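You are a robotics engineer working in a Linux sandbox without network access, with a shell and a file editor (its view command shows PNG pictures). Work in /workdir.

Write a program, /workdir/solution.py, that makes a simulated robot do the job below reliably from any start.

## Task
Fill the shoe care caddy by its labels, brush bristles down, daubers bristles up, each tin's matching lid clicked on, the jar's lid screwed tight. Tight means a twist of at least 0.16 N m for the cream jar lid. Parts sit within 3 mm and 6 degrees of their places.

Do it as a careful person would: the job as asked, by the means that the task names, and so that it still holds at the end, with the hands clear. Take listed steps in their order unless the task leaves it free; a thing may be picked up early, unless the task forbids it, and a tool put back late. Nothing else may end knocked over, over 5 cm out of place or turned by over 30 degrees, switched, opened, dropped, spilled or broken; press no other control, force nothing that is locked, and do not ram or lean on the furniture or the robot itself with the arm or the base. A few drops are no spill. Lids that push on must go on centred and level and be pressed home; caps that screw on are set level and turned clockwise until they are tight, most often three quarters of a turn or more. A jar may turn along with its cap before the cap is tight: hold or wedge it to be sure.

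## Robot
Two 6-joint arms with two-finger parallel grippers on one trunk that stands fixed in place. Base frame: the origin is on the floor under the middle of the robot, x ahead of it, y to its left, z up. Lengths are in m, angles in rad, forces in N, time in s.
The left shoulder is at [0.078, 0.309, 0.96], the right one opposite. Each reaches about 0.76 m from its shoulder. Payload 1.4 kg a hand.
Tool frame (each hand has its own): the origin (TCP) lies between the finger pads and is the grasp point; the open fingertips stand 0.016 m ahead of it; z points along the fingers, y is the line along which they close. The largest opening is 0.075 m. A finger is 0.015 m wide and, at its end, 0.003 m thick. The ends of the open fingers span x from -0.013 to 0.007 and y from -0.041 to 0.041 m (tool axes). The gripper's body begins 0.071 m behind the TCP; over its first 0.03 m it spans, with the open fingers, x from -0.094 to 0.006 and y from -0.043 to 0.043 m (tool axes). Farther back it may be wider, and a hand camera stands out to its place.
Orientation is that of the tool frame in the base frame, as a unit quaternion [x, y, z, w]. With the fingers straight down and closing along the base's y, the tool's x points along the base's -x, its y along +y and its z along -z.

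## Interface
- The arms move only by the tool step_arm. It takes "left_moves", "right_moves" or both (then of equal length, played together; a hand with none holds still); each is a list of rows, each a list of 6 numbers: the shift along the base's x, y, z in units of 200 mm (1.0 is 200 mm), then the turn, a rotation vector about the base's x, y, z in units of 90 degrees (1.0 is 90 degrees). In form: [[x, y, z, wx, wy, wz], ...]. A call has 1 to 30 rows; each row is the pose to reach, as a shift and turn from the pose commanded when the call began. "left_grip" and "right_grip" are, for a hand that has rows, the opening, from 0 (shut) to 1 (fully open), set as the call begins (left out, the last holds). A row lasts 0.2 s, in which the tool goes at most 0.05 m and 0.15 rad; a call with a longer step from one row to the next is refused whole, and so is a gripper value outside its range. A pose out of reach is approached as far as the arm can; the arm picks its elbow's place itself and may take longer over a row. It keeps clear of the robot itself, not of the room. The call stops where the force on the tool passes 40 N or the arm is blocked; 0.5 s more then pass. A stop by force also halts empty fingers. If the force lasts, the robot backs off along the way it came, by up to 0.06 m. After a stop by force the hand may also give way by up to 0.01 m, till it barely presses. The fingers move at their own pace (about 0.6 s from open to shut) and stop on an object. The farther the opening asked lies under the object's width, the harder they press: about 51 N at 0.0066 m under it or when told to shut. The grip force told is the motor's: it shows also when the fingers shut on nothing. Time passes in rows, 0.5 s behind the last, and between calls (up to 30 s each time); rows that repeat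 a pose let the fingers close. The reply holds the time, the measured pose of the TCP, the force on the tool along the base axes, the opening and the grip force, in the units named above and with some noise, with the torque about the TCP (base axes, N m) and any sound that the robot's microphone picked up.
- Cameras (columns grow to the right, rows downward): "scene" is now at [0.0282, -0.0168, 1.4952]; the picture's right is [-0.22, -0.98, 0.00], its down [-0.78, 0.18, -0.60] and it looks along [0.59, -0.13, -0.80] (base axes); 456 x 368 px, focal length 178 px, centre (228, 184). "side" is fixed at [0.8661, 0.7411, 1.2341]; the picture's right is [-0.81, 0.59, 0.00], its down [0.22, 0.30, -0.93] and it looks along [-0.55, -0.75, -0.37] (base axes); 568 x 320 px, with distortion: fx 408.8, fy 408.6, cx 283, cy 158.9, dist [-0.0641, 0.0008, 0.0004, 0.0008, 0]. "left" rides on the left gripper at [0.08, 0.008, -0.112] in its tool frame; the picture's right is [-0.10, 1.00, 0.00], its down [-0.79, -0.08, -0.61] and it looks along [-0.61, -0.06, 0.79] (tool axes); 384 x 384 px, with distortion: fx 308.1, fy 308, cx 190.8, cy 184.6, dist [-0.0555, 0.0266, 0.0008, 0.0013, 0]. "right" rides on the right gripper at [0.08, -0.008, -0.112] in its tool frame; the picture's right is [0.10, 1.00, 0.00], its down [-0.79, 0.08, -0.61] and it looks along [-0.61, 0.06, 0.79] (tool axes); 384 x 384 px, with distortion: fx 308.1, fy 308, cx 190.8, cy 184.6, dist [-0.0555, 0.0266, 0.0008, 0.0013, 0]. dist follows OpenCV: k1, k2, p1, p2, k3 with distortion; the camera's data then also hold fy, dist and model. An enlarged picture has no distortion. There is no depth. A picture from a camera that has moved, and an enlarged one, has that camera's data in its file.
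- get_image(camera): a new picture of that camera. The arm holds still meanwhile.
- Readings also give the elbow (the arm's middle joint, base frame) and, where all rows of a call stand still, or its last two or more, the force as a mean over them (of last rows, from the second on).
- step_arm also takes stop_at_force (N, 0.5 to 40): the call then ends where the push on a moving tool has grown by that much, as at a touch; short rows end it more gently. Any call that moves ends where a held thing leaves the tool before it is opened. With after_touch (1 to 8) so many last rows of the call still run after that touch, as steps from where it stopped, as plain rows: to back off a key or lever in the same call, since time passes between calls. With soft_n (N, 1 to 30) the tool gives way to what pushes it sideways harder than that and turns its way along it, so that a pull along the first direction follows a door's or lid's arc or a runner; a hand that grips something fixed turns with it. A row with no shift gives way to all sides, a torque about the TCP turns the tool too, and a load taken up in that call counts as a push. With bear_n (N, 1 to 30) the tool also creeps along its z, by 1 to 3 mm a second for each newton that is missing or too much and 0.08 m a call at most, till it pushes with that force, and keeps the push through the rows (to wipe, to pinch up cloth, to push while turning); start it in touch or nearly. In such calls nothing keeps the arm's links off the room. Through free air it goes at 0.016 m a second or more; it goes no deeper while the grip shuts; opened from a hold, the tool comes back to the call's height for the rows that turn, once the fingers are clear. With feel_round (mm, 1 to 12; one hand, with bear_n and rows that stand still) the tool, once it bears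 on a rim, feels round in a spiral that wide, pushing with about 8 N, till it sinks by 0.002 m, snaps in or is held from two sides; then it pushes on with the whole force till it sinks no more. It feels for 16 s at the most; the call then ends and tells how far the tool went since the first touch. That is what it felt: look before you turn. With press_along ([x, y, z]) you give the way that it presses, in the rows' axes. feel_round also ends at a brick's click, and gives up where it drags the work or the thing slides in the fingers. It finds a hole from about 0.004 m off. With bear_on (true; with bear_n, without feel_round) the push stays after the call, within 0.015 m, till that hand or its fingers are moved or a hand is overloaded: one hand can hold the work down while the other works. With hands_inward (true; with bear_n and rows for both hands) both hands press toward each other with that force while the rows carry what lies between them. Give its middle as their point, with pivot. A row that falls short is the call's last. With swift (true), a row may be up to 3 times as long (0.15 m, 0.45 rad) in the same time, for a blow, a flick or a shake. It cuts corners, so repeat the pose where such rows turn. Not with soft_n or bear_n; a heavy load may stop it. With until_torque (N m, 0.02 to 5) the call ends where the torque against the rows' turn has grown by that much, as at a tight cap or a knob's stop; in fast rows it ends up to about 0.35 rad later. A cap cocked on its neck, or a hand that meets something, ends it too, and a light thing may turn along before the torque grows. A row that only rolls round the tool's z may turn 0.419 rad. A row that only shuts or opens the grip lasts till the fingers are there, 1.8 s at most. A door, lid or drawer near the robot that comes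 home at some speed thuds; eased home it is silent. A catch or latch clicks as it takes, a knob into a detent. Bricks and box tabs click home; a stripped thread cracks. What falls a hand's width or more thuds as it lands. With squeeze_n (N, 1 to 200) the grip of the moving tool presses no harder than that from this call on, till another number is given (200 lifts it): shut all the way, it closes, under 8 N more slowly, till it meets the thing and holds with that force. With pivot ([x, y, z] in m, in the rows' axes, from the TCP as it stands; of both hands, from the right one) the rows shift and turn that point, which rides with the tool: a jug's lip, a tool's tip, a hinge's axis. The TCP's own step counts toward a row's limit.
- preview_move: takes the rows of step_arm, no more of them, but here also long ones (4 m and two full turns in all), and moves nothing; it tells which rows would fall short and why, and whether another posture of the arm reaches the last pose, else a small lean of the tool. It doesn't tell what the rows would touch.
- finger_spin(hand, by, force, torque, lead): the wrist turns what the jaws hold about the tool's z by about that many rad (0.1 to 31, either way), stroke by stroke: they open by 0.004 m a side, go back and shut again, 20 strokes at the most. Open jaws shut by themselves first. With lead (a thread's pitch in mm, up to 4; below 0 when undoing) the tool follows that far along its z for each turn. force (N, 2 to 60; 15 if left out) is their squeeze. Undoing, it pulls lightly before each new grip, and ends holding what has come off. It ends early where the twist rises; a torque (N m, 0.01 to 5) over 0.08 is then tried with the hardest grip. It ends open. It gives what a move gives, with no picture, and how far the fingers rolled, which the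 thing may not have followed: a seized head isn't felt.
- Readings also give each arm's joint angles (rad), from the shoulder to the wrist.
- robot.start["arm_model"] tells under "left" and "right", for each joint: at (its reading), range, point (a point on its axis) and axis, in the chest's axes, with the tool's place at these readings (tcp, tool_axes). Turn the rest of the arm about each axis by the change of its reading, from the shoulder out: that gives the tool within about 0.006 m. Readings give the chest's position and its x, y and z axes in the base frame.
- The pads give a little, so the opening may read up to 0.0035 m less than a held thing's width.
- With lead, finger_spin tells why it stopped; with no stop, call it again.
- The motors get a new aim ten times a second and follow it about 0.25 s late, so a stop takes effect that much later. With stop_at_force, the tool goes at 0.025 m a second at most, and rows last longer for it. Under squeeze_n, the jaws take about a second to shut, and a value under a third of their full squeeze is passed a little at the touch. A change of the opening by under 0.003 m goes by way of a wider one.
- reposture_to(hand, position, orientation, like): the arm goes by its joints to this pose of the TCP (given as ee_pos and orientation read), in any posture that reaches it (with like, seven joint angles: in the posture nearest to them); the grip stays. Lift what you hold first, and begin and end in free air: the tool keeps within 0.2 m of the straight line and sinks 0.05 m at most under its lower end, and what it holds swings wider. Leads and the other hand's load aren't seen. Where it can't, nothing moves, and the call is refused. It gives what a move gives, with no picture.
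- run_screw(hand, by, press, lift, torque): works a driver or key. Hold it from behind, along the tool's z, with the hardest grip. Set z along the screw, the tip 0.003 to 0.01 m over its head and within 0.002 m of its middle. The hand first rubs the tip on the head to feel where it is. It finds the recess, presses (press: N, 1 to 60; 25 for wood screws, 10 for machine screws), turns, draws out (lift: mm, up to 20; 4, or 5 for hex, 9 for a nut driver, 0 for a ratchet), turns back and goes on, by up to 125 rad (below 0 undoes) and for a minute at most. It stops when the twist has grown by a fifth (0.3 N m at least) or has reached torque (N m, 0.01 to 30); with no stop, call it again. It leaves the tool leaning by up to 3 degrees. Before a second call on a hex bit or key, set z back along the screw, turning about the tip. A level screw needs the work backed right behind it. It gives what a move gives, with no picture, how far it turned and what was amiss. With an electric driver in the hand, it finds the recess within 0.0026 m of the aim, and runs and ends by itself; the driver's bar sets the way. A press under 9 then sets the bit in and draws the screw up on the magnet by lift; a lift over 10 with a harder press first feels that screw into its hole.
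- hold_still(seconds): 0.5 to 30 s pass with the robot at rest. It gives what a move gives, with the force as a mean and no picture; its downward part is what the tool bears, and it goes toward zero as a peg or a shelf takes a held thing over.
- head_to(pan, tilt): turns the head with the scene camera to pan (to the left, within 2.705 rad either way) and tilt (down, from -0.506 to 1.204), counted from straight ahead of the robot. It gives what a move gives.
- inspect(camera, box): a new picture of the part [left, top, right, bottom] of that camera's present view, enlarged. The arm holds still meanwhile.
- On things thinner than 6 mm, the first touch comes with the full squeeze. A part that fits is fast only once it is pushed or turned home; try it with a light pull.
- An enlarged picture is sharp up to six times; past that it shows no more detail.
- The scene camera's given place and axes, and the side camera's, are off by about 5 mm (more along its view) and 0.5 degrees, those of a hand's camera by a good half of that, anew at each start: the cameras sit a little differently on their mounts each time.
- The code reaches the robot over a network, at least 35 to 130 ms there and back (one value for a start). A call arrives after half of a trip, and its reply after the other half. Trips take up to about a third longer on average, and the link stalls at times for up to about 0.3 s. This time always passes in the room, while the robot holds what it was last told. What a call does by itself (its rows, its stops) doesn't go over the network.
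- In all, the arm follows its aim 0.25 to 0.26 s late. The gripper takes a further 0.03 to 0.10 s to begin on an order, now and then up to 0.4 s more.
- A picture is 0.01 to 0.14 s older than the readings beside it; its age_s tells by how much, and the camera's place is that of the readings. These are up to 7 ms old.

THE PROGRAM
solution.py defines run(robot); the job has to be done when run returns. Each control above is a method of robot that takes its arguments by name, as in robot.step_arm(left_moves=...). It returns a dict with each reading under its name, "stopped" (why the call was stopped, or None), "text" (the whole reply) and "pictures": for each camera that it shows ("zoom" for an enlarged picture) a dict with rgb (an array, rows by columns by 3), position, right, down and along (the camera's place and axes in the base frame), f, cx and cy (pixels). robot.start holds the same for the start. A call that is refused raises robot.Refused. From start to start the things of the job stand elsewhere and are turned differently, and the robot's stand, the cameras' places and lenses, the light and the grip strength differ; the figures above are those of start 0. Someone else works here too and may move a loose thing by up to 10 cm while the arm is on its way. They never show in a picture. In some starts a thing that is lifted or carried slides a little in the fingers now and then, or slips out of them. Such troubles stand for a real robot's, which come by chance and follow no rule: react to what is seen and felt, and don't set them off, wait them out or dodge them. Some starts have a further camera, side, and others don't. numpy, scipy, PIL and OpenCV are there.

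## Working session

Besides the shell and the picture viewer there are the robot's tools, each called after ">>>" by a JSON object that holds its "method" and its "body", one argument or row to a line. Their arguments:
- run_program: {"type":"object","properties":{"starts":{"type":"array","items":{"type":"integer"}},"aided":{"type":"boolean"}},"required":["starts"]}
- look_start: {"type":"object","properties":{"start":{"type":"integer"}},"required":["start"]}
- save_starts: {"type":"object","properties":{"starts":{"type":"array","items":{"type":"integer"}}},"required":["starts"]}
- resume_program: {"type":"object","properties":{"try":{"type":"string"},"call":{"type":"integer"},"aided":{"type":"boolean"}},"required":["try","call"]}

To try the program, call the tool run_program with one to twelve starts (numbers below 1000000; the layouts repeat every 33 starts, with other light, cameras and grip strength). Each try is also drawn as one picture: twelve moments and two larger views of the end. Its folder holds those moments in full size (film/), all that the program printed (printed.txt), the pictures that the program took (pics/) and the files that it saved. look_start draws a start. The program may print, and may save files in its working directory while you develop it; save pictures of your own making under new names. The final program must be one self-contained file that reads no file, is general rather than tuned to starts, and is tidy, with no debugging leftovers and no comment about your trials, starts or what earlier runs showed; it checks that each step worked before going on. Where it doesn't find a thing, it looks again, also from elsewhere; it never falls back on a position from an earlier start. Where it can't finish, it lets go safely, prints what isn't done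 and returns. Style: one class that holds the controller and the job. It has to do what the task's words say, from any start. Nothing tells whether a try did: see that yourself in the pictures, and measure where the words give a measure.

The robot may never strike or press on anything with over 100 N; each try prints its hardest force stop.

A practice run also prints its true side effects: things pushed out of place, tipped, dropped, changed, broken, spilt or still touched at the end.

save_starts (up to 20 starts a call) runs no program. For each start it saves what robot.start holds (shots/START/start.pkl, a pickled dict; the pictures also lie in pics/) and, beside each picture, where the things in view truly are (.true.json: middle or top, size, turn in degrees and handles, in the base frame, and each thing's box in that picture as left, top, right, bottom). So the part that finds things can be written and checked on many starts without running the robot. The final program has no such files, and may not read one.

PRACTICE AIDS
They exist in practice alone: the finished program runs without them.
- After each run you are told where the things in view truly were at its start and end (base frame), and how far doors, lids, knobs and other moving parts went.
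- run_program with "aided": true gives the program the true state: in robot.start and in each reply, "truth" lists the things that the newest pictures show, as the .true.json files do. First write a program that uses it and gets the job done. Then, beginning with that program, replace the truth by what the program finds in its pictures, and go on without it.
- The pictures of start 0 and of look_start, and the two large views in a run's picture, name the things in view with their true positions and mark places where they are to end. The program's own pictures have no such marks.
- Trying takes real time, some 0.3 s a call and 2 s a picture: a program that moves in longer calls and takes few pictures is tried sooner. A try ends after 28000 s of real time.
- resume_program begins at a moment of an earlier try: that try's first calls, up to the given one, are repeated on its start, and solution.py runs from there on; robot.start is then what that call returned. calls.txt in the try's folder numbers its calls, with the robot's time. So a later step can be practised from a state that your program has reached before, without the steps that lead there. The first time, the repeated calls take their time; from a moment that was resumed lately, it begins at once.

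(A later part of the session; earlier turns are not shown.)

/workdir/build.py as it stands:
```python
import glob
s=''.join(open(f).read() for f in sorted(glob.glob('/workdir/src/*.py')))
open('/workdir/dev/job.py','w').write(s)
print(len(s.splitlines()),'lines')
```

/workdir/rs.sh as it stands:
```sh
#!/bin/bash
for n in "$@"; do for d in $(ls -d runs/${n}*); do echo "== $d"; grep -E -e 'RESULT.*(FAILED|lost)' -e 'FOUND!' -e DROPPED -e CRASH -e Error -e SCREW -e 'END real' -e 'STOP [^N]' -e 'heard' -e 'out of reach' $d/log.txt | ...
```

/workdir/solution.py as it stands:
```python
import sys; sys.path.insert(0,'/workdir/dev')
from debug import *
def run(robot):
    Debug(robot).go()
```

>>> {"method": "run_program", "body": {
  "starts": [1080,1081,1082,1083,1084,1085,1086,1087,1088,1099,1108,1110]
}}

```text
start 1080: the program ran to its end; ended at 1137 s after 616 calls; force stops 0; side effects: none; picture: runs/058_start1080/film.png
truly, at the start (base frame, m): black wax tin middle [0.257, 0.212, 0.775], turned -163.0 degrees; brown wax tin middle [0.342, 0.31, 0.775], turned -42.0 degrees; red wax tin middle [0.44, 0.205, 0.775], turned -90.0 degrees; shoe cream jar middle [0.458, 0.417, 0.772], turned 177.0 degrees; horsehair brush middle [0.424, -0.417, 0.779], turned 131.0 degrees; suede block middle [0.235, -0.056, 0.778], turned 131.0 degrees; black dauber middle [0.395, 0.14, 0.811], turned -90.0 degrees; white dauber middle [0.364, 0.187, 0.811], turned -112.0 degrees; black wax lid middle [0.445, -0.285, 0.769], turned -90.0 degrees; brown wax lid middle [0.223, -0.292, 0.766], turned -58.0 degrees; red wax lid middle [0.286, -0.402, 0.769], turned 171.0 degrees; cream jar lid middle [0.232, 0.359, 0.765], turned 138.0 degrees; shoe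 care caddy middle [0.385, -0.05, 0.782], turned -90.0 degrees; shoe care work board middle [0.365, -0.05, 0.768], turned -90.0 degrees; lower side post middle [0.634, 0.142, 0.832], turned -88.0 degrees; spare rack shelf middle [0.64, 0.312, 0.758], turned -94.0 degrees
truly, at the end (base frame, m): black wax tin middle [0.348, 0.061, 0.785], turned 31.0 degrees; brown wax tin middle [0.349, -0.013, 0.785], turned -85.0 degrees; red wax tin middle [0.349, -0.087, 0.785], turned -48.0 degrees; shoe cream jar middle [0.35, -0.161, 0.797], turned -45.0 degrees; horsehair brush middle [0.449, 0.034, 0.789], turned -90.0 degrees; suede block middle [0.449, -0.071, 0.788], turned 91.0 degrees; black dauber middle [0.451, -0.125, 0.821], turned -105.0 degrees; white dauber middle [0.451, -0.174, 0.821], turned 158.0 degrees; black wax lid middle [0.348, 0.061, 0.794], turned -12.0 degrees; brown wax lid middle [0.349, -0.013, 0.794], turned 47.0 degrees; red wax lid middle [0.349, -0.087, 0.794], turned -118.0 degrees; cream jar lid middle [0.35, -0.161, 0.819], turned -145.0 degrees; spray trigger middle [0.622, -0.462, 0.948], turned to -0.0 degrees (shut 0.0, open 20.0)
truly, parts that move: spray trigger turns from 0 (shut) to 20 (open) degrees: -0 at the start, -0 to -0 on the way, -0 at the end
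The caddy is filled and all lids are on.

start 1081: the program ran to its end; ended at 1007 s after 568 calls; force stops 0; side effects: none; picture: runs/058_start1081/film.png
truly, at the start (base frame, m): black wax tin middle [0.304, 0.141, 0.775], turned -151.0 degrees; brown wax tin middle [0.45, 0.327, 0.77], turned -113.0 degrees; red wax tin middle [0.49, 0.155, 0.775], turned -90.0 degrees; shoe cream jar middle [0.5, 0.245, 0.787], turned -90.0 degrees; horsehair brush middle [0.472, -0.465, 0.779], turned -48.0 degrees; suede block middle [0.407, -0.368, 0.778], turned -27.0 degrees; black dauber middle [0.445, 0.09, 0.811], turned -90.0 degrees; white dauber middle [0.38, 0.09, 0.811], turned -90.0 degrees; black wax lid middle [0.513, -0.323, 0.769], turned -178.0 degrees; brown wax lid middle [0.275, -0.338, 0.766], turned 111.0 degrees; red wax lid middle [0.365, -0.453, 0.769], turned -9.0 degrees; cream jar lid middle [0.27, 0.259, 0.765], turned -114.0 degrees; shoe care caddy middle [0.435, -0.1, 0.782], turned -90.0 degrees; shoe care work board middle [0.415, -0.1, 0.768], turned -90.0 degrees; loose side post middle [0.711, -0.055, 0.926], turned -112.0 degrees; lower side post middle [0.691, -0.15, 0.832], turned -88.0 degrees
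truly, at the end (base frame, m): black wax tin middle [0.399, 0.012, 0.785], turned 75.0 degrees; brown wax tin middle [0.4, -0.063, 0.785], turned 112.0 degrees; red wax tin middle [0.399, -0.137, 0.785], turned -108.0 degrees; shoe cream jar middle [0.399, -0.21, 0.797], turned 124.0 degrees; horsehair brush middle [0.501, -0.016, 0.789], turned 90.0 degrees; suede block middle [0.499, -0.121, 0.788], turned 90.0 degrees; black dauber middle [0.501, -0.174, 0.821], turned -122.0 degrees; white dauber middle [0.501, -0.224, 0.821], turned -137.0 degrees; black wax lid middle [0.399, 0.012, 0.794], turned -132.0 degrees; brown wax lid middle [0.4, -0.063, 0.794], turned -130.0 degrees; red wax lid middle [0.399, -0.137, 0.794], turned 36.0 degrees; cream jar lid middle [0.399, -0.21, 0.819], turned -51.0 degrees
truly, parts that move: spray trigger turns from 0 (shut) to 20 (open) degrees: -0 at the start, -0 to -0 on the way, -0 at the end
The caddy is filled and all lids are on.

start 1082: the program ran to its end; ended at 1050 s after 571 calls; force stops 0; side effects: none; picture: runs/058_start1082/film.png
truly, at the start (base frame, m): black wax tin middle [0.447, 0.11, 0.775], turned -155.0 degrees; brown wax tin middle [0.509, 0.295, 0.764], turned 77.0 degrees; red wax tin middle [0.535, 0.124, 0.775], turned -55.0 degrees; shoe cream jar middle [0.528, 0.216, 0.787], turned -100.0 degrees; horsehair brush middle [0.53, -0.465, 0.779], turned 0.0 degrees; suede block middle [0.341, -0.257, 0.778], turned -95.0 degrees; black dauber middle [0.495, 0.04, 0.811], turned -90.0 degrees; white dauber middle [0.43, 0.04, 0.811], turned -90.0 degrees; black wax lid middle [0.545, -0.385, 0.769], turned -90.0 degrees; brown wax lid middle [0.388, -0.37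, 0.769], turned 20.0 degrees; red wax lid middle [0.421, -0.547, 0.769], turned -61.0 degrees; cream jar lid middle [0.391, 0.238, 0.769], turned 92.0 degrees; shoe care work board middle [0.465, -0.15, 0.768], turned -90.0 degrees; shoe care caddy middle [0.485, -0.15, 0.782], turned -90.0 degrees
truly, at the end (base frame, m): black wax tin middle [0.45, -0.04, 0.785], turned 131.0 degrees; brown wax tin middle [0.45, -0.114, 0.785], turned 55.0 degrees; red wax tin middle [0.449, -0.188, 0.785], turned -98.0 degrees; shoe cream jar middle [0.451, -0.261, 0.797], turned 170.0 degrees; horsehair brush middle [0.551, -0.067, 0.789], turned 90.0 degrees; suede block middle [0.55, -0.171, 0.788], turned 90.0 degrees; black dauber middle [0.551, -0.225, 0.821], turned -121.0 degrees; white dauber middle [0.552, -0.274, 0.821], turned -120.0 degrees; black wax lid middle [0.45, -0.04, 0.794], turned -78.0 degrees; brown wax lid middle [0.45, -0.114, 0.794], turned 94.0 degrees; red wax lid middle [0.449, -0.188, 0.794], turned -17.0 degrees; cream jar lid middle [0.451, -0.261, 0.819], turned 77.0 degrees
truly, parts that move: spray trigger turns from 0 (shut) to 20 (open) degrees: -0 at the start, -0 to -0 on the way, -0 at the end
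The caddy is filled and all lids are on.

start 1083: the program ran to its end; ended at 955 s after 532 calls; force stops 0; side effects: none; picture: runs/058_start1083/film.png
truly, at the start (base frame, m): black wax tin middle [0.334, 0.269, 0.775], turned 11.0 degrees; brown wax tin middle [0.365, 0.345, 0.775], turned -90.0 degrees; red wax tin middle [0.44, 0.255, 0.775], turned -90.0 degrees; shoe cream jar middle [0.438, 0.386, 0.787], turned -99.0 degrees; horsehair brush middle [0.43, -0.315, 0.779], turned 0.0 degrees; suede block middle [0.518, 0.069, 0.767], turned 7.0 degrees; black dauber middle [0.395, 0.19, 0.811], turned -90.0 degrees; white dauber middle [0.33, 0.19, 0.811], turned -90.0 degrees; black wax lid middle [0.445, -0.235, 0.769], turned -90.0 degrees; brown wax lid middle [0.222, -0.235, 0.766], turned -13.0 degrees; red wax lid middle [0.282, -0.341, 0.769], turned -86.0 degrees; cream jar lid middle [0.3, 0.437, 0.758], turned -54.0 degrees; spray trigger middle [0.622, -0.412, 0.948], turned to -0.0 degrees (shut 0.0, open 20.0); shoe cleaner spray bottle middle [0.596, -0.414, 0.872], turned -174.0 degrees; shoe care work board middle [0.365, 0.0, 0.768], turned -90.0 degrees; shoe care caddy middle [0.385, 0.0, 0.782], turned -90.0 degrees
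truly, at the end (base frame, m): black wax tin middle [0.349, 0.11, 0.785], turned -35.0 degrees; brown wax tin middle [0.349, 0.036, 0.785], turned -150.0 degrees; red wax tin middle [0.349, -0.038, 0.785], turned -135.0 degrees; shoe cream jar middle [0.35, -0.111, 0.797], turned 63.0 degrees; horsehair brush middle [0.45, 0.083, 0.789], turned 90.0 degrees; suede block middle [0.45, -0.022, 0.788], turned -90.0 degrees; black dauber middle [0.451, -0.074, 0.821], turned -120.0 degrees; white dauber middle [0.452, -0.125, 0.821], turned -121.0 degrees; black wax lid middle [0.349, 0.11, 0.794], turned 134.0 degrees; brown wax lid middle [0.349, 0.036, 0.794], turned -39.0 degrees; red wax lid middle [0.349, -0.038, 0.794], turned 2.0 degrees; cream jar lid middle [0.35, -0.111, 0.819], turned 172.0 degrees; measuring jug middle [0.05, -0.83, 0.872], turned 110.0 degrees
truly, parts that move: spray trigger turns from 0 (shut) to 20 (open) degrees: -0 at the start, -0 to -0 on the way, -0 at the end
The caddy is filled and all lids are on.

start 1084: the program ran to its end; ended at 1039 s after 587 calls; force stops 0; side effects: none; picture: runs/058_start1084/film.png
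truly, at the start (base frame, m): black wax tin middle [0.216, 0.187, 0.77], turned -126.0 degrees; brown wax tin middle [0.323, 0.386, 0.764], turned 101.0 degrees; red wax tin middle [0.44, 0.205, 0.775], turned -90.0 degrees; shoe cream jar middle [0.436, 0.268, 0.787], turned 93.0 degrees; horsehair brush middle [0.432, -0.394, 0.779], turned 4.0 degrees; suede block middle [0.246, -0.374, 0.778], turned 40.0 degrees; black dauber middle [0.395, 0.14, 0.811], turned -90.0 degrees; white dauber middle [0.292, 0.131, 0.811], turned -83.0 degrees; black wax lid middle [0.454, -0.292, 0.769], turned 167.0 degrees; brown wax lid middle [0.221, -0.209, 0.765], turned 167.0 degrees; red wax lid middle [0.317, -0.363, 0.769], turned 165.0 degrees; cream jar lid middle [0.228, 0.275, 0.768], turned -5.0 degrees; shoe care caddy middle [0.385, -0.05, 0.782], turned -90.0 degrees; shoe care work board middle [0.365, -0.05, 0.768], turned -90.0 degrees; lower side post middle [0.641, -0.1, 0.832], turned -88.0 degrees; loose side post middle [0.661, -0.005, 0.926], turned -112.0 degrees
truly, at the end (base frame, m): black wax tin middle [0.348, 0.061, 0.785], turned -102.0 degrees; brown wax tin middle [0.348, -0.014, 0.785], turned -33.0 degrees; red wax tin middle [0.349, -0.087, 0.785], turned 164.0 degrees; shoe cream jar middle [0.349, -0.16, 0.797], turned -70.0 degrees; horsehair brush middle [0.451, 0.034, 0.789], turned 90.0 degrees; suede block middle [0.449, -0.071, 0.788], turned -89.0 degrees; black dauber middle [0.451, -0.124, 0.821], turned -135.0 degrees; white dauber middle [0.451, -0.174, 0.821], turned -128.0 degrees; black wax lid middle [0.348, 0.061, 0.794], turned -133.0 degrees; brown wax lid middle [0.348, -0.014, 0.794], turned -44.0 degrees; red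 wax lid middle [0.349, -0.087, 0.794], turned -119.0 degrees; cream jar lid middle [0.349, -0.16, 0.819], turned 44.0 degrees; spray trigger middle [0.623, -0.461, 0.948], turned to -0.0 degrees (shut 0.0, open 20.0)
truly, parts that move: spray trigger turns from 0 (shut) to 20 (open) degrees: -0 at the start, -0 to -0 on the way, -0 at the end
The caddy is filled and all lids are on.

start 1085: the program ran to its end; ended at 1193 s after 557 calls; force stops 0; side effects: none; picture: runs/058_start1085/film.png
truly, at the start (base frame, m): black wax tin middle [0.301, 0.017, 0.775], turned -165.0 degrees; brown wax tin middle [0.407, 0.23, 0.77], turned -96.0 degrees; red wax tin middle [0.503, 0.036, 0.775], turned -6.0 degrees; shoe cream jar middle [0.515, 0.267, 0.772], turned -7.0 degrees; horsehair brush middle [0.48, -0.515, 0.779], turned 0.0 degrees; suede block middle [0.295, -0.596, 0.778], turned -9.0 degrees; black dauber middle [0.445, -0.01, 0.811], turned -90.0 degrees; white dauber middle [0.38, -0.01, 0.811], turned -90.0 degrees; black wax lid middle [0.472, -0.421, 0.769], turned -120.0 degrees; brown wax lid middle [0.283, -0.401, 0.769], turned -17.0 degrees; red wax lid middle [0.311, -0.497, 0.769], turned 120.0 degrees; cream jar lid middle [0.267, 0.14, 0.764], turned 80.0 degrees; shoe care caddy middle [0.435, -0.2, 0.782], turned -90.0 degrees; shoe care work board middle [0.415, -0.2, 0.768], turned -90.0 degrees; lower side post middle [0.691, -0.25, 0.832], turned -88.0 degrees; loose side post middle [0.711, -0.155, 0.926], turned -112.0 degrees
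truly, at the end (base frame, m): black wax tin middle [0.399, -0.09, 0.785], turned -106.0 degrees; brown wax tin middle [0.399, -0.163, 0.785], turned 114.0 degrees; red wax tin middle [0.4, -0.238, 0.785], turned -42.0 degrees; shoe cream jar middle [0.4, -0.311, 0.797], turned -64.0 degrees; horsehair brush middle [0.5, -0.118, 0.789], turned 90.0 degrees; suede block middle [0.5, -0.222, 0.788], turned 90.0 degrees; black dauber middle [0.501, -0.274, 0.821], turned -134.0 degrees; white dauber middle [0.501, -0.324, 0.821], turned -104.0 degrees; black wax lid middle [0.399, -0.09, 0.794], turned -45.0 degrees; brown wax lid middle [0.399, -0.163, 0.794], turned 58.0 degrees; red wax lid middle [0.4, -0.238, 0.794], turned 161.0 degrees; cream jar lid middle [0.4, -0.311, 0.819], turned 81.0 degrees
truly, parts that move: spray trigger turns from 0 (shut) to 20 (open) degrees: -0 at the start, -0 to -0 on the way, -0 at the end
The caddy is filled and all lids are on.

start 1086: the program ran to its end; ended at 1009 s after 579 calls; force stops 0; side effects: none; picture: runs/058_start1086/film.png
truly, at the start (base frame, m): black wax tin middle [0.239, 0.172, 0.775], turned -101.0 degrees; brown wax tin middle [0.365, 0.245, 0.775], turned -90.0 degrees; red wax tin middle [0.434, 0.163, 0.775], turned -176.0 degrees; shoe cream jar middle [0.446, 0.27, 0.787], turned 26.0 degrees; horsehair brush middle [0.431, -0.494, 0.779], turned 79.0 degrees; suede block middle [0.22, -0.075, 0.774], turned 45.0 degrees; black dauber middle [0.395, 0.09, 0.811], turned -90.0 degrees; white dauber middle [0.346, 0.117, 0.811], turned 111.0 degrees; black wax lid middle [0.442, -0.356, 0.769], turned -23.0 degrees; brown wax lid middle [0.228, -0.379,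 0.767], turned 4.0 degrees; red wax lid middle [0.316, -0.486, 0.769], turned -23.0 degrees; cream jar lid middle [0.275, 0.307, 0.769], turned 71.0 degrees; shoe care caddy middle [0.385, -0.1, 0.782], turned -90.0 degrees; shoe care work board middle [0.365, -0.1, 0.768], turned -90.0 degrees; lower side post middle [0.634, 0.092, 0.832], turned -88.0 degrees; loose side post middle [0.661, -0.055, 0.926], turned -112.0 degrees
truly, at the end (base frame, m): black wax tin middle [0.349, 0.01, 0.785], turned -160.0 degrees; brown wax tin middle [0.349, -0.064, 0.785], turned -122.0 degrees; red wax tin middle [0.349, -0.137, 0.785], turned 93.0 degrees; shoe cream jar middle [0.35, -0.211, 0.797], turned -139.0 degrees; horsehair brush middle [0.45, -0.018, 0.789], turned -90.0 degrees; suede block middle [0.449, -0.121, 0.788], turned 89.0 degrees; black dauber middle [0.451, -0.174, 0.821], turned -133.0 degrees; white dauber middle [0.452, -0.224, 0.821], turned 22.0 degrees; black wax lid middle [0.349, 0.01, 0.794], turned 67.0 degrees; brown wax lid middle [0.349, -0.064, 0.794], turned 108.0 degrees; red wax lid middle [0.349, -0.137, 0.794], turned 52.0 degrees; cream jar lid middle [0.35, -0.211, 0.819], turned -79.0 degrees; spray trigger middle [0.622, -0.512, 0.948], turned to -0.0 degrees (shut 0.0, open 20.0)
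truly, parts that move: spray trigger turns from 0 (shut) to 20 (open) degrees: -0 at the start, -0 to -0 on the way, -0 at the end
The caddy is filled and all lids are on.

start 1087: the program ran to its end; ended at 1263 s after 712 calls; force stops 0; side effects: none; picture: runs/058_start1087/film.png
truly, at the start (base frame, m): black wax tin middle [0.355, 0.269, 0.775], turned 158.0 degrees; brown wax tin middle [0.376, 0.374, 0.771], turned 96.0 degrees; red wax tin middle [0.502, 0.25, 0.775], turned -6.0 degrees; shoe cream jar middle [0.479, 0.419, 0.772], turned 2.0 degrees; horsehair brush middle [0.47, -0.411, 0.779], turned -133.0 degrees; suede block middle [0.287, -0.139, 0.778], turned -96.0 degrees; black dauber middle [0.42, 0.175, 0.811], turned -81.0 degrees; white dauber middle [0.38, 0.14, 0.811], turned -90.0 degrees; black wax lid middle [0.495, -0.285, 0.769], turned -90.0 degrees; brown wax lid middle [0.349, -0.288, 0.769], turned -23.0 degrees; red wax lid middle [0.289, -0.426, 0.769], turned 93.0 degrees; cream jar lid middle [0.271, 0.292, 0.765], turned 96.0 degrees; shoe care work board middle [0.415, -0.05, 0.768], turned -90.0 degrees; shoe care caddy middle [0.435, -0.05, 0.782], turned -90.0 degrees; lower side post middle [0.684, 0.142, 0.832], turned -88.0 degrees; spare rack shelf middle [0.69, 0.312, 0.758], turned -94.0 degrees
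truly, at the end (base frame, m): black wax tin middle [0.399, 0.061, 0.785], turned 129.0 degrees; brown wax tin middle [0.4, -0.013, 0.785], turned -37.0 degrees; red wax tin middle [0.399, -0.087, 0.785], turned -57.0 degrees; shoe cream jar middle [0.399, -0.161, 0.797], turned -110.0 degrees; horsehair brush middle [0.5, 0.034, 0.789], turned -90.0 degrees; suede block middle [0.5, -0.071, 0.788], turned -90.0 degrees; black dauber middle [0.502, -0.124, 0.821], turned -124.0 degrees; white dauber middle [0.501, -0.174, 0.821], turned -164.0 degrees; black wax lid middle [0.399, 0.061, 0.794], turned 133.0 degrees; brown wax lid middle [0.4, -0.013, 0.794], turned 36.0 degrees; red wax lid middle [0.399, -0.087, 0.794], turned 154.0 degrees; cream jar lid middle [0.399, -0.161, 0.819], turned 161.0 degrees; measuring jug middle [0.1, -0.88, 0.872], turned 110.0 degrees
truly, parts that move: spray trigger turns from 0 (shut) to 20 (open) degrees: -0 at the start, -0 to -0 on the way, -0 at the end
The caddy is filled and all lids are on.

start 1088: the program ran to its end; ended at 977 s after 554 calls; force stops 0; side effects: none; picture: runs/058_start1088/film.png
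truly, at the start (base frame, m): black wax tin middle [0.339, 0.096, 0.775], turned 158.0 degrees; brown wax tin middle [0.465, 0.195, 0.775], turned -90.0 degrees; red wax tin middle [0.54, 0.105, 0.775], turned -90.0 degrees; shoe cream jar middle [0.554, 0.17, 0.787], turned 95.0 degrees; horsehair brush middle [0.53, -0.465, 0.779], turned 0.0 degrees; suede block middle [0.313, -0.265, 0.767], turned -104.0 degrees; black dauber middle [0.495, 0.04, 0.811], turned -90.0 degrees; white dauber middle [0.43, 0.04, 0.811], turned -90.0 degrees; black wax lid middle [0.529, -0.353, 0.769], turned 93.0 degrees; brown wax lid middle [0.338, -0.365, 0.769], turned 44.0 degrees; red wax lid middle [0.409, -0.502, 0.769], turned 155.0 degrees; cream jar lid middle [0.348, 0.221, 0.769], turned -55.0 degrees; shoe care caddy middle [0.485, -0.15, 0.782], turned -90.0 degrees; shoe care work board middle [0.465, -0.15, 0.768], turned -90.0 degrees; lower side post middle [0.741, -0.2, 0.832], turned -88.0 degrees; loose side post middle [0.761, -0.105, 0.926], turned -112.0 degrees
truly, at the end (base frame, m): black wax tin middle [0.449, -0.039, 0.785], turned 144.0 degrees; brown wax tin middle [0.449, -0.114, 0.785], turned -122.0 degrees; red wax tin middle [0.449, -0.187, 0.785], turned -73.0 degrees; shoe cream jar middle [0.45, -0.261, 0.797], turned 23.0 degrees; horsehair brush middle [0.549, -0.068, 0.789], turned 90.0 degrees; suede block middle [0.549, -0.171, 0.788], turned 90.0 degrees; black dauber middle [0.551, -0.224, 0.821], turned -106.0 degrees; white dauber middle [0.551, -0.274, 0.821], turned -129.0 degrees; black wax lid middle [0.449, -0.039, 0.794], turned 171.0 degrees; brown wax lid middle [0.449, -0.114, 0.794], turned 61.0 degrees; red wax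 lid middle [0.449, -0.187, 0.794], turned -175.0 degrees; cream jar lid middle [0.45, -0.261, 0.819], turned -37.0 degrees
The caddy is filled and all lids are on.

start 1099: the program ran to its end; ended at 1205 s after 647 calls; force stops 0; side effects: none; picture: runs/058_start1099/film.png
truly, at the start (base frame, m): black wax tin middle [0.233, 0.175, 0.775], turned 49.0 degrees; brown wax tin middle [0.335, 0.377, 0.77], turned 22.0 degrees; red wax tin middle [0.422, 0.226, 0.775], turned -155.0 degrees; shoe cream jar middle [0.425, 0.385, 0.776], turned 94.0 degrees; horsehair brush middle [0.433, -0.387, 0.779], turned -46.0 degrees; suede block middle [0.518, -0.043, 0.767], turned 170.0 degrees; black dauber middle [0.373, 0.116, 0.811], turned -113.0 degrees; white dauber middle [0.33, 0.14, 0.811], turned -90.0 degrees; black wax lid middle [0.43, -0.258, 0.769], turned -67.0 degrees; brown wax lid middle [0.222, -0.232, 0.766], turned 71.0 degrees; red wax lid middle [0.266, -0.376, 0.769], turned -128.0 degrees; cream jar lid middle [0.28, 0.295, 0.769], turned -90.0 degrees; shoe care caddy middle [0.385, -0.05, 0.782], turned -90.0 degrees; shoe care work board middle [0.365, -0.05, 0.768], turned -90.0 degrees; lower side post middle [0.634, 0.142, 0.832], turned -88.0 degrees; loose side post middle [0.661, -0.005, 0.926], turned -112.0 degrees
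truly, at the end (base frame, m): black wax tin middle [0.35, 0.061, 0.785], turned -109.0 degrees; brown wax tin middle [0.349, -0.014, 0.785], turned -114.0 degrees; red wax tin middle [0.349, -0.088, 0.785], turned -125.0 degrees; shoe cream jar middle [0.349, -0.161, 0.797], turned -81.0 degrees; horsehair brush middle [0.45, 0.034, 0.789], turned 90.0 degrees; suede block middle [0.45, -0.072, 0.788], turned 90.0 degrees; black dauber middle [0.451, -0.125, 0.821], turned 171.0 degrees; white dauber middle [0.451, -0.174, 0.821], turned 165.0 degrees; black wax lid middle [0.35, 0.061, 0.794], turned 23.0 degrees; brown wax lid middle [0.349, -0.014, 0.794], turned 86.0 degrees; red wax lid middle [0.349, -0.088, 0.794], turned -39.0 degrees; cream jar lid middle [0.349, -0.161, 0.819], turned -116.0 degrees; spray trigger middle [0.622, -0.462, 0.948], turned to -0.0 degrees (shut 0.0, open 20.0); measuring jug middle [0.05, -0.88, 0.872], turned 110.0 degrees
truly, parts that move: spray trigger turns from 0 (shut) to 20 (open) degrees: -0 at the start, -0 to -0 on the way, -0 at the end
The caddy is filled and all lids are on.

start 1108: the program ran to its end; ended at 1002 s after 548 calls; force stops 0; side effects: none; picture: runs/058_start1108/film.png
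truly, at the start (base frame, m): black wax tin middle [0.311, 0.206, 0.775], turned -78.0 degrees; brown wax tin middle [0.331, 0.375, 0.77], turned -3.0 degrees; red wax tin middle [0.434, 0.234, 0.775], turned 1.0 degrees; shoe cream jar middle [0.451, 0.332, 0.787], turned -89.0 degrees; horsehair brush middle [0.407, -0.452, 0.779], turned 72.0 degrees; suede block middle [0.518, -0.145, 0.772], turned -43.0 degrees; black dauber middle [0.395, 0.14, 0.811], turned -90.0 degrees; white dauber middle [0.33, 0.14, 0.811], turned -90.0 degrees; black wax lid middle [0.46, -0.327, 0.769], turned 95.0 degrees; brown wax lid middle [0.241, -0.322, 0.769], turned 87.0 degrees; red wax lid middle [0.287, -0.441, 0.769], turned 13.0 degrees; cream jar lid middle [0.25, 0.36, 0.767], turned -74.0 degrees; shoe care caddy middle [0.385, -0.05, 0.782], turned -90.0 degrees; shoe care work board middle [0.365, -0.05, 0.768], turned -90.0 degrees; lower side post middle [0.634, 0.142, 0.832], turned -88.0 degrees; spare rack shelf middle [0.64, 0.312, 0.758], turned -94.0 degrees
truly, at the end (base frame, m): black wax tin middle [0.35, 0.061, 0.785], turned -167.0 degrees; brown wax tin middle [0.349, -0.014, 0.785], turned -139.0 degrees; red wax tin middle [0.349, -0.088, 0.785], turned 0.0 degrees; shoe cream jar middle [0.349, -0.161, 0.797], turned 96.0 degrees; horsehair brush middle [0.45, 0.033, 0.789], turned -90.0 degrees; suede block middle [0.45, -0.071, 0.788], turned -90.0 degrees; black dauber middle [0.452, -0.124, 0.821], turned -147.0 degrees; white dauber middle [0.452, -0.174, 0.821], turned 180.0 degrees; black wax lid middle [0.35, 0.061, 0.794], turned -160.0 degrees; brown wax lid middle [0.349, -0.014, 0.794], turned -166.0 degrees; red wax lid middle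 [0.349, -0.088, 0.794], turned 102.0 degrees; cream jar lid middle [0.349, -0.161, 0.819], turned -40.0 degrees
truly, parts that move: spray trigger turns from 0 (shut) to 20 (open) degrees: -0 at the start, -0 to -0 on the way, -0 at the end
The caddy is filled and all lids are on.

start 1110: the program ran to its end; ended at 1697 s after 847 calls; force stops 0; side effects: none; picture: runs/058_start1110/film.png
truly, at the start (base frame, m): black wax tin middle [0.236, 0.129, 0.775], turned -48.0 degrees; brown wax tin middle [0.361, 0.19, 0.775], turned 73.0 degrees; red wax tin middle [0.44, 0.155, 0.775], turned -90.0 degrees; shoe cream jar middle [0.45, 0.245, 0.787], turned -90.0 degrees; horsehair brush middle [0.365, -0.377, 0.779], turned -85.0 degrees; suede block middle [0.536, -0.099, 0.763], turned -122.0 degrees; black dauber middle [0.419, 0.091, 0.811], turned -75.0 degrees; white dauber middle [0.33, 0.09, 0.811], turned -90.0 degrees; black wax lid middle [0.445, -0.335, 0.769], turned -90.0 degrees; brown wax lid middle [0.228, -0.335, 0.768], turned 43.0 degrees; red wax lid middle [0.313, -0.524, 0.765], turned -69.0 degrees; cream jar lid middle [0.229, 0.329, 0.764], turned -47.0 degrees; shoe care caddy middle [0.385, -0.1, 0.782], turned -90.0 degrees; shoe care work board middle [0.365, -0.1, 0.768], turned -90.0 degrees; loose side post middle [0.661, -0.055, 0.926], turned -112.0 degrees; lower side post middle [0.641, -0.15, 0.832], turned -88.0 degrees
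truly, at the end (base frame, m): black wax tin middle [0.35, 0.011, 0.785], turned -50.0 degrees; brown wax tin middle [0.349, -0.063, 0.785], turned 28.0 degrees; red wax tin middle [0.349, -0.137, 0.785], turned -101.0 degrees; shoe cream jar middle [0.35, -0.211, 0.797], turned 90.0 degrees; horsehair brush middle [0.45, -0.019, 0.789], turned 90.0 degrees; suede block middle [0.449, -0.121, 0.788], turned 90.0 degrees; black dauber middle [0.452, -0.174, 0.821], turned -106.0 degrees; white dauber middle [0.452, -0.224, 0.821], turned 178.0 degrees; black wax lid middle [0.35, 0.011, 0.794], turned 47.0 degrees; brown wax lid middle [0.349, -0.063, 0.794], turned 53.0 degrees; red wax lid middle [0.349, -0.137, 0.794], turned 51.0 degrees; cream jar lid middle [0.35, -0.211, 0.819], turned 0.0 degrees
truly, parts that move: spray trigger turns from 0 (shut) to 20 (open) degrees: -0 at the start, -0 to -0 on the way, -0 at the end
The caddy is filled and all lids are on.
```

```bash
cd /workdir; ./rs.sh 058 | cut -c1-130; wc -l dev/t57.txt; grep -v '^OK' dev/t57.txt | cut -c1-150; grep -E "RESULT|found v" runs/058_start1110/log.txt | tail -n +13 | cut -c1-120
```

```text
== runs/058_start1080
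 118  238.5 RESULT black tin lH0.1@0 lost calls 4  
 161  312.3 RESULT black tin lH0.3@-15 FAILED calls 37 (-98.4 320.6 0.7 t0.3) 
 520  972.7 SCREW True drag 0.095 rel False
 616 1136.8 END real 1670 s cpu 211 undone []
== runs/058_start1081
 131  245.3 RESULT black tin lH0.2@5 lost calls 5  
 489  865.6 SCREW True drag 0.08499999999999999 rel False
 568 1006.7 END real 1431 s cpu 135 undone []
== runs/058_start1082
 154  297.9 RESULT black lid rH0.3@5 lost calls 3  
 265  495.2   CALL step_arm {} STOP stopped in row 11 (left hand): the held thing left the tool; the commanded pose is now the mea
 267  497.1  DROPPED red tin (58.2 256.8 100.9 t148.0)
 267  497.1 RESULT red tin lH0.7@35 FAILED calls 11  
 477  900.0 SCREW True drag 0.08499999999999999 rel False
 571 1050.2 END real 1489 s cpu 126 undone []
== runs/058_start1083
  55  147.1   CALL step_arm {'bear_n': 9, 'feel_round': 4, 'press_along': [0, 0, -1]} STOP stopped in row 3 (left hand): it sank a
 426  761.8   CALL step_arm {} STOP stopped in row 4 (left hand): the arm was blocked; the commanded pose is now the measured one 
 430  767.5   CALL step_arm {} STOP stopped in row 3 (left hand): the arm was blocked; the commanded pose is now the measured one 
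 448  798.0   CALL step_arm {} STOP stopped in row 5 (left hand): the arm was blocked; the commanded pose is now the measured one 
 453  804.0 SCREW True drag 0.11 rel False
 532  954.4 END real 1395 s cpu 125 undone []
== runs/058_start1084
  71  160.6 RESULT brush rH0.2@15 lost calls 3  
 578 1025.8 SCREW True drag 0.1 rel False
 587 1038.7 END real 1518 s cpu 177 undone []
== runs/058_start1085
 311  701.6 RESULT cream jar lr2.2@60(-127,120,t0) lost calls 3  
 477 1046.6 SCREW True drag 0.1 rel False
 557 1192.7 END real 1905 s cpu 293 undone []
== runs/058_start1086
 494  864.6 SCREW True drag 0.1 rel False
 579 1009.1 END real 1439 s cpu 130 undone []
== runs/058_start1087
 482  899.2 SCREW True drag 0.08499999999999999 rel False
 617 1091.9 RESULT black dauber rH0.3@35 FAILED calls 126 (12.1 192.3 -0.1 t1.2) 
 658 1169.5   CALL step_arm {'bear_n': 9, 'feel_round': 4, 'press_along': [0, 0, -1]} STOP stopped in row 3 (left hand): it sank a
 712 1262.5 END real 1821 s cpu 183 undone []
== runs/058_start1088
 469  835.6 SCREW True drag 0.08499999999999999 rel False
 554  976.4 END real 1374 s cpu 121 undone []
== runs/058_start1099
 161  326.9 RESULT black tin lH0.6@-20 lost calls 3  
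 170  356.3 RESULT black tin lH1.2@-20 lost calls 3  
 542 1020.5 SCREW True drag 0.095 rel False
 556 1048.0 RESULT black dauber lH0.2@35 lost calls 5  
 647 1204.3 END real 1819 s cpu 210 undone []
== runs/058_start1108
 458  850.6 SCREW True drag 0.11 rel False
 548 1001.4 END real 1496 s cpu 135 undone []
== runs/058_start1110
 192  397.1 RESULT black tin lH1.0@-20 lost calls 4  
 201  432.9 RESULT black tin lr2.5@-45(-100,320,t12) lost calls 3  
 209  465.1 RESULT black tin lr3.5@-45(-100,320,t12) lost calls 3  
 323  689.9 RESULT red tin lH0.6@-10 lost calls 3  
 355  754.4   CALL step_arm {'bear_n': 9, 'feel_round': 4, 'press_along': [0, 0, -1]} STOP stopped in row 3 (left hand): it sank a
 468  965.4 RESULT jar lid rH1.3@20 lost calls 6  
 517 1073.7 RESULT jar lid rr3.7@45(-60,-230,t0) FAILED calls 43 (23.8 294.8 0.1 t0.1) 
 541 1135.5 RESULT jar lid rH3.0@30 FAILED calls 18 (25.0 294.6 0.2 t0.2) 
 838 1683.2 SCREW True drag 0.10500000000000001 rel False
 847 1696.4 END real 2332 s cpu 358 undone []
668 dev/t57.txt
  62  165.9 RESULT suede block rr8.7@40L33(-83,-310,t90) moved calls 27 (-98.0 -295.8 13.0 t89.6) 
  66  173.0  found v18 black tin m 1.31 (-147.9 230.2 0.4 t2.5) 
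  88  222.1 RESULT suede block rr3.3@55(-127,60,t0) moved calls 22 (-127.7 64.2 0.2 t0.5) 
  93  231.8  found v22 black tin m 1.30 (-147.4 230.5 0.7 t3.7) 
 136  298.2 RESULT suede block rH0.6@-15 DONE calls 43 (63.9 -21.0 10.2 t0.0) 
 141  308.3  found v30 black tin m 1.33 (-147.2 230.7 0.8 t4.4) 
 183  373.6 RESULT brush rH0.2@10 DONE calls 42 (63.8 82.4 10.2 t0.0) 
 188  382.5  found v36 black tin m 1.31 (-147.0 230.7 1.0 t5.0) 
 192  397.1 RESULT black tin lH1.0@-20 lost calls 4  
 198  408.3  found v38 black tin m 0.98 (-145.2 229.3 2.9 t18.7) 
 201  432.9 RESULT black tin lr2.5@-45(-100,320,t12) lost calls 3  
 206  442.2  found v40 black tin m 0.98 (-145.2 229.4 2.9 t18.8) 
 209  465.1 RESULT black tin lr3.5@-45(-100,320,t12) lost calls 3  
 214  474.4  found v42 black tin m 0.97 (-145.3 229.3 3.0 t18.6) 
 245  541.2 RESULT brown tin lH0.1@5 DONE calls 31 (-36.5 37.0 10.3 t0.0) 
 251  557.1  found v48 brown tin m 1.42 (-37.0 37.2 10.2 t1.0) 
 279  610.1 RESULT brown lid rr3.0@-45L8(-127,-240,t10) moved calls 28 (-127.7 -239.6 0.0 t0.3) 
 283  615.3  found v52 black tin m 1.39 (-145.3 229.4 3.0 t18.7) 
 283  615.3  found v52 brown tin m 1.42 (-37.0 37.4 10.2 t1.1) 
 315  671.2 RESULT brown lid rH0.1@0 DONE calls 32 (-36.5 37.0 25.5 t0.0) 
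 323  689.9 RESULT red tin lH0.6@-10 lost calls 3  
 328  698.8  found v59 black tin m 1.38 (-145.3 229.4 3.1 t18.8) 
 328  698.8  found v59 red tin m 1.25 (55.2 255.2 -0.1 t0.4) 
 364  764.7 RESULT red tin lH0.7@30 DONE calls 36 (-36.5 -37.0 10.3 t0.0) 
 391  816.9 RESULT red lid rH0.1@10 DONE calls 22 (-36.5 -37.0 25.5 t0.0) 
 430  881.0 RESULT cream jar lH0.7@45 DONE calls 34 (-36.5 -111.0 10.3 t0.0) 
 458  937.0 RESULT jar lid lr3.1@-35(-60,270,t0) moved calls 23 (-59.4 269.1 0.5 t0.4) 
 468  965.4 RESULT jar lid rH1.3@20 lost calls 6  
 474  977.9  found v80 jar lid m 1.59 (17.7 316.8 -0.0 t0.4) 
 517 1073.7 RESULT jar lid rr3.7@45(-60,-230,t0) FAILED calls 43 (23.8 294.8 0.1 t0.1) 
 541 1135.5 RESULT jar lid rH3.0@30 FAILED calls 18 (25.0 294.6 0.2 t0.2) 
 591 1224.1 RESULT black dauber rH0.1@25 DONE calls 44 (65.5 -73.8 10.0 t0.0) 
 627 1291.1 RESULT white dauber rH0.2@25 DONE calls 31 (65.5 -123.8 10.0 t0.0) 
 632 1300.8  found v106 white dauber m 1.27 (65.4 -123.4 10.2 t1.3) 
 652 1354.3 RESULT black tin rr3.4@-40(-100,-310,t0) moved calls 20 (-99.3 -304.2 -0.1 t0.0) 
 656 1359.8  found v110 white dauber m 1.26 (65.5 -123.3 10.2 t1.3) 
 685 1413.9 RESULT black tin rH0.1@0 DONE calls 29 (-36.5 111.0 10.3 t0.0) 
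 690 1423.8  found v115 white dauber m 1.28 (65.4 -123.4 10.2 t1.3) 
 752 1520.2 RESULT black lid rH0.2@0 DONE calls 62 (-36.5 111.0 25.5 t0.0) 
 757 1529.4  found v121 white dauber m 1.28 (65.5 -123.3 10.2 t1.3) 
 842 1688.2 RESULT jar lid rH3.4@30 DONE calls 85 (-36.5 -111.0 49.8 t0.0) 
 847 1696.4  found v126 white dauber m 1.29 (65.6 -123.0 10.2 t1.5) 
```

```bash
cd /workdir && python build.py && cmp dev/job.py bak/job_058.py; wc -l dev/job.py; awk 'length>120' dev/job.py | wc -l; ls; grep -n "open(\|import \|Debug\|truth" dev/job.py | head -40
```

```text
1969 lines
1969 dev/job.py
0
bak
build.py
dev
dropwrap.py
ed.py
lg.sh
pics
rs.sh
runs
shots
solution.py
src
start0
tab.py
up.py
v.png
v1.png
v2.png
wrap.py
6:from types import SimpleNamespace as Record
8:import cv2
9:import numpy as np
10:from scipy.spatial.transform import Rotation
```

```bash
cd /workdir; cat rs.sh; cat lg.sh
```

```text
#!/bin/bash
for n in "$@"; do for d in $(ls -d runs/${n}*); do echo "== $d"; grep -E -e 'RESULT.*(FAILED|lost)' -e 'FOUND!' -e DROPPED -e CRASH -e Error -e SCREW -e 'END real' -e 'STOP [^N]' -e 'heard' -e 'out of reach' $d/log.txt | grep -v "'snap'" | cut -c1-190; done; done
#!/bin/bash
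# lg.sh RUN from to
awk -v a=${2:-0} -v b=${3:-99999} '$1>=a && $1<=b' runs/$1*/log.txt | grep -v -e 'STOP None {.hardest' -e follow -e CHECKP ${4:+-e "$4"} | sed -E 's/ sd \[.*//; s/^ *([0-9]+) +[0-9.]+ +/\1 /' | cut -c1-165
```

```bash
cd /workdir && cp dev/job.py solution.py
```

```text
(no output)
```

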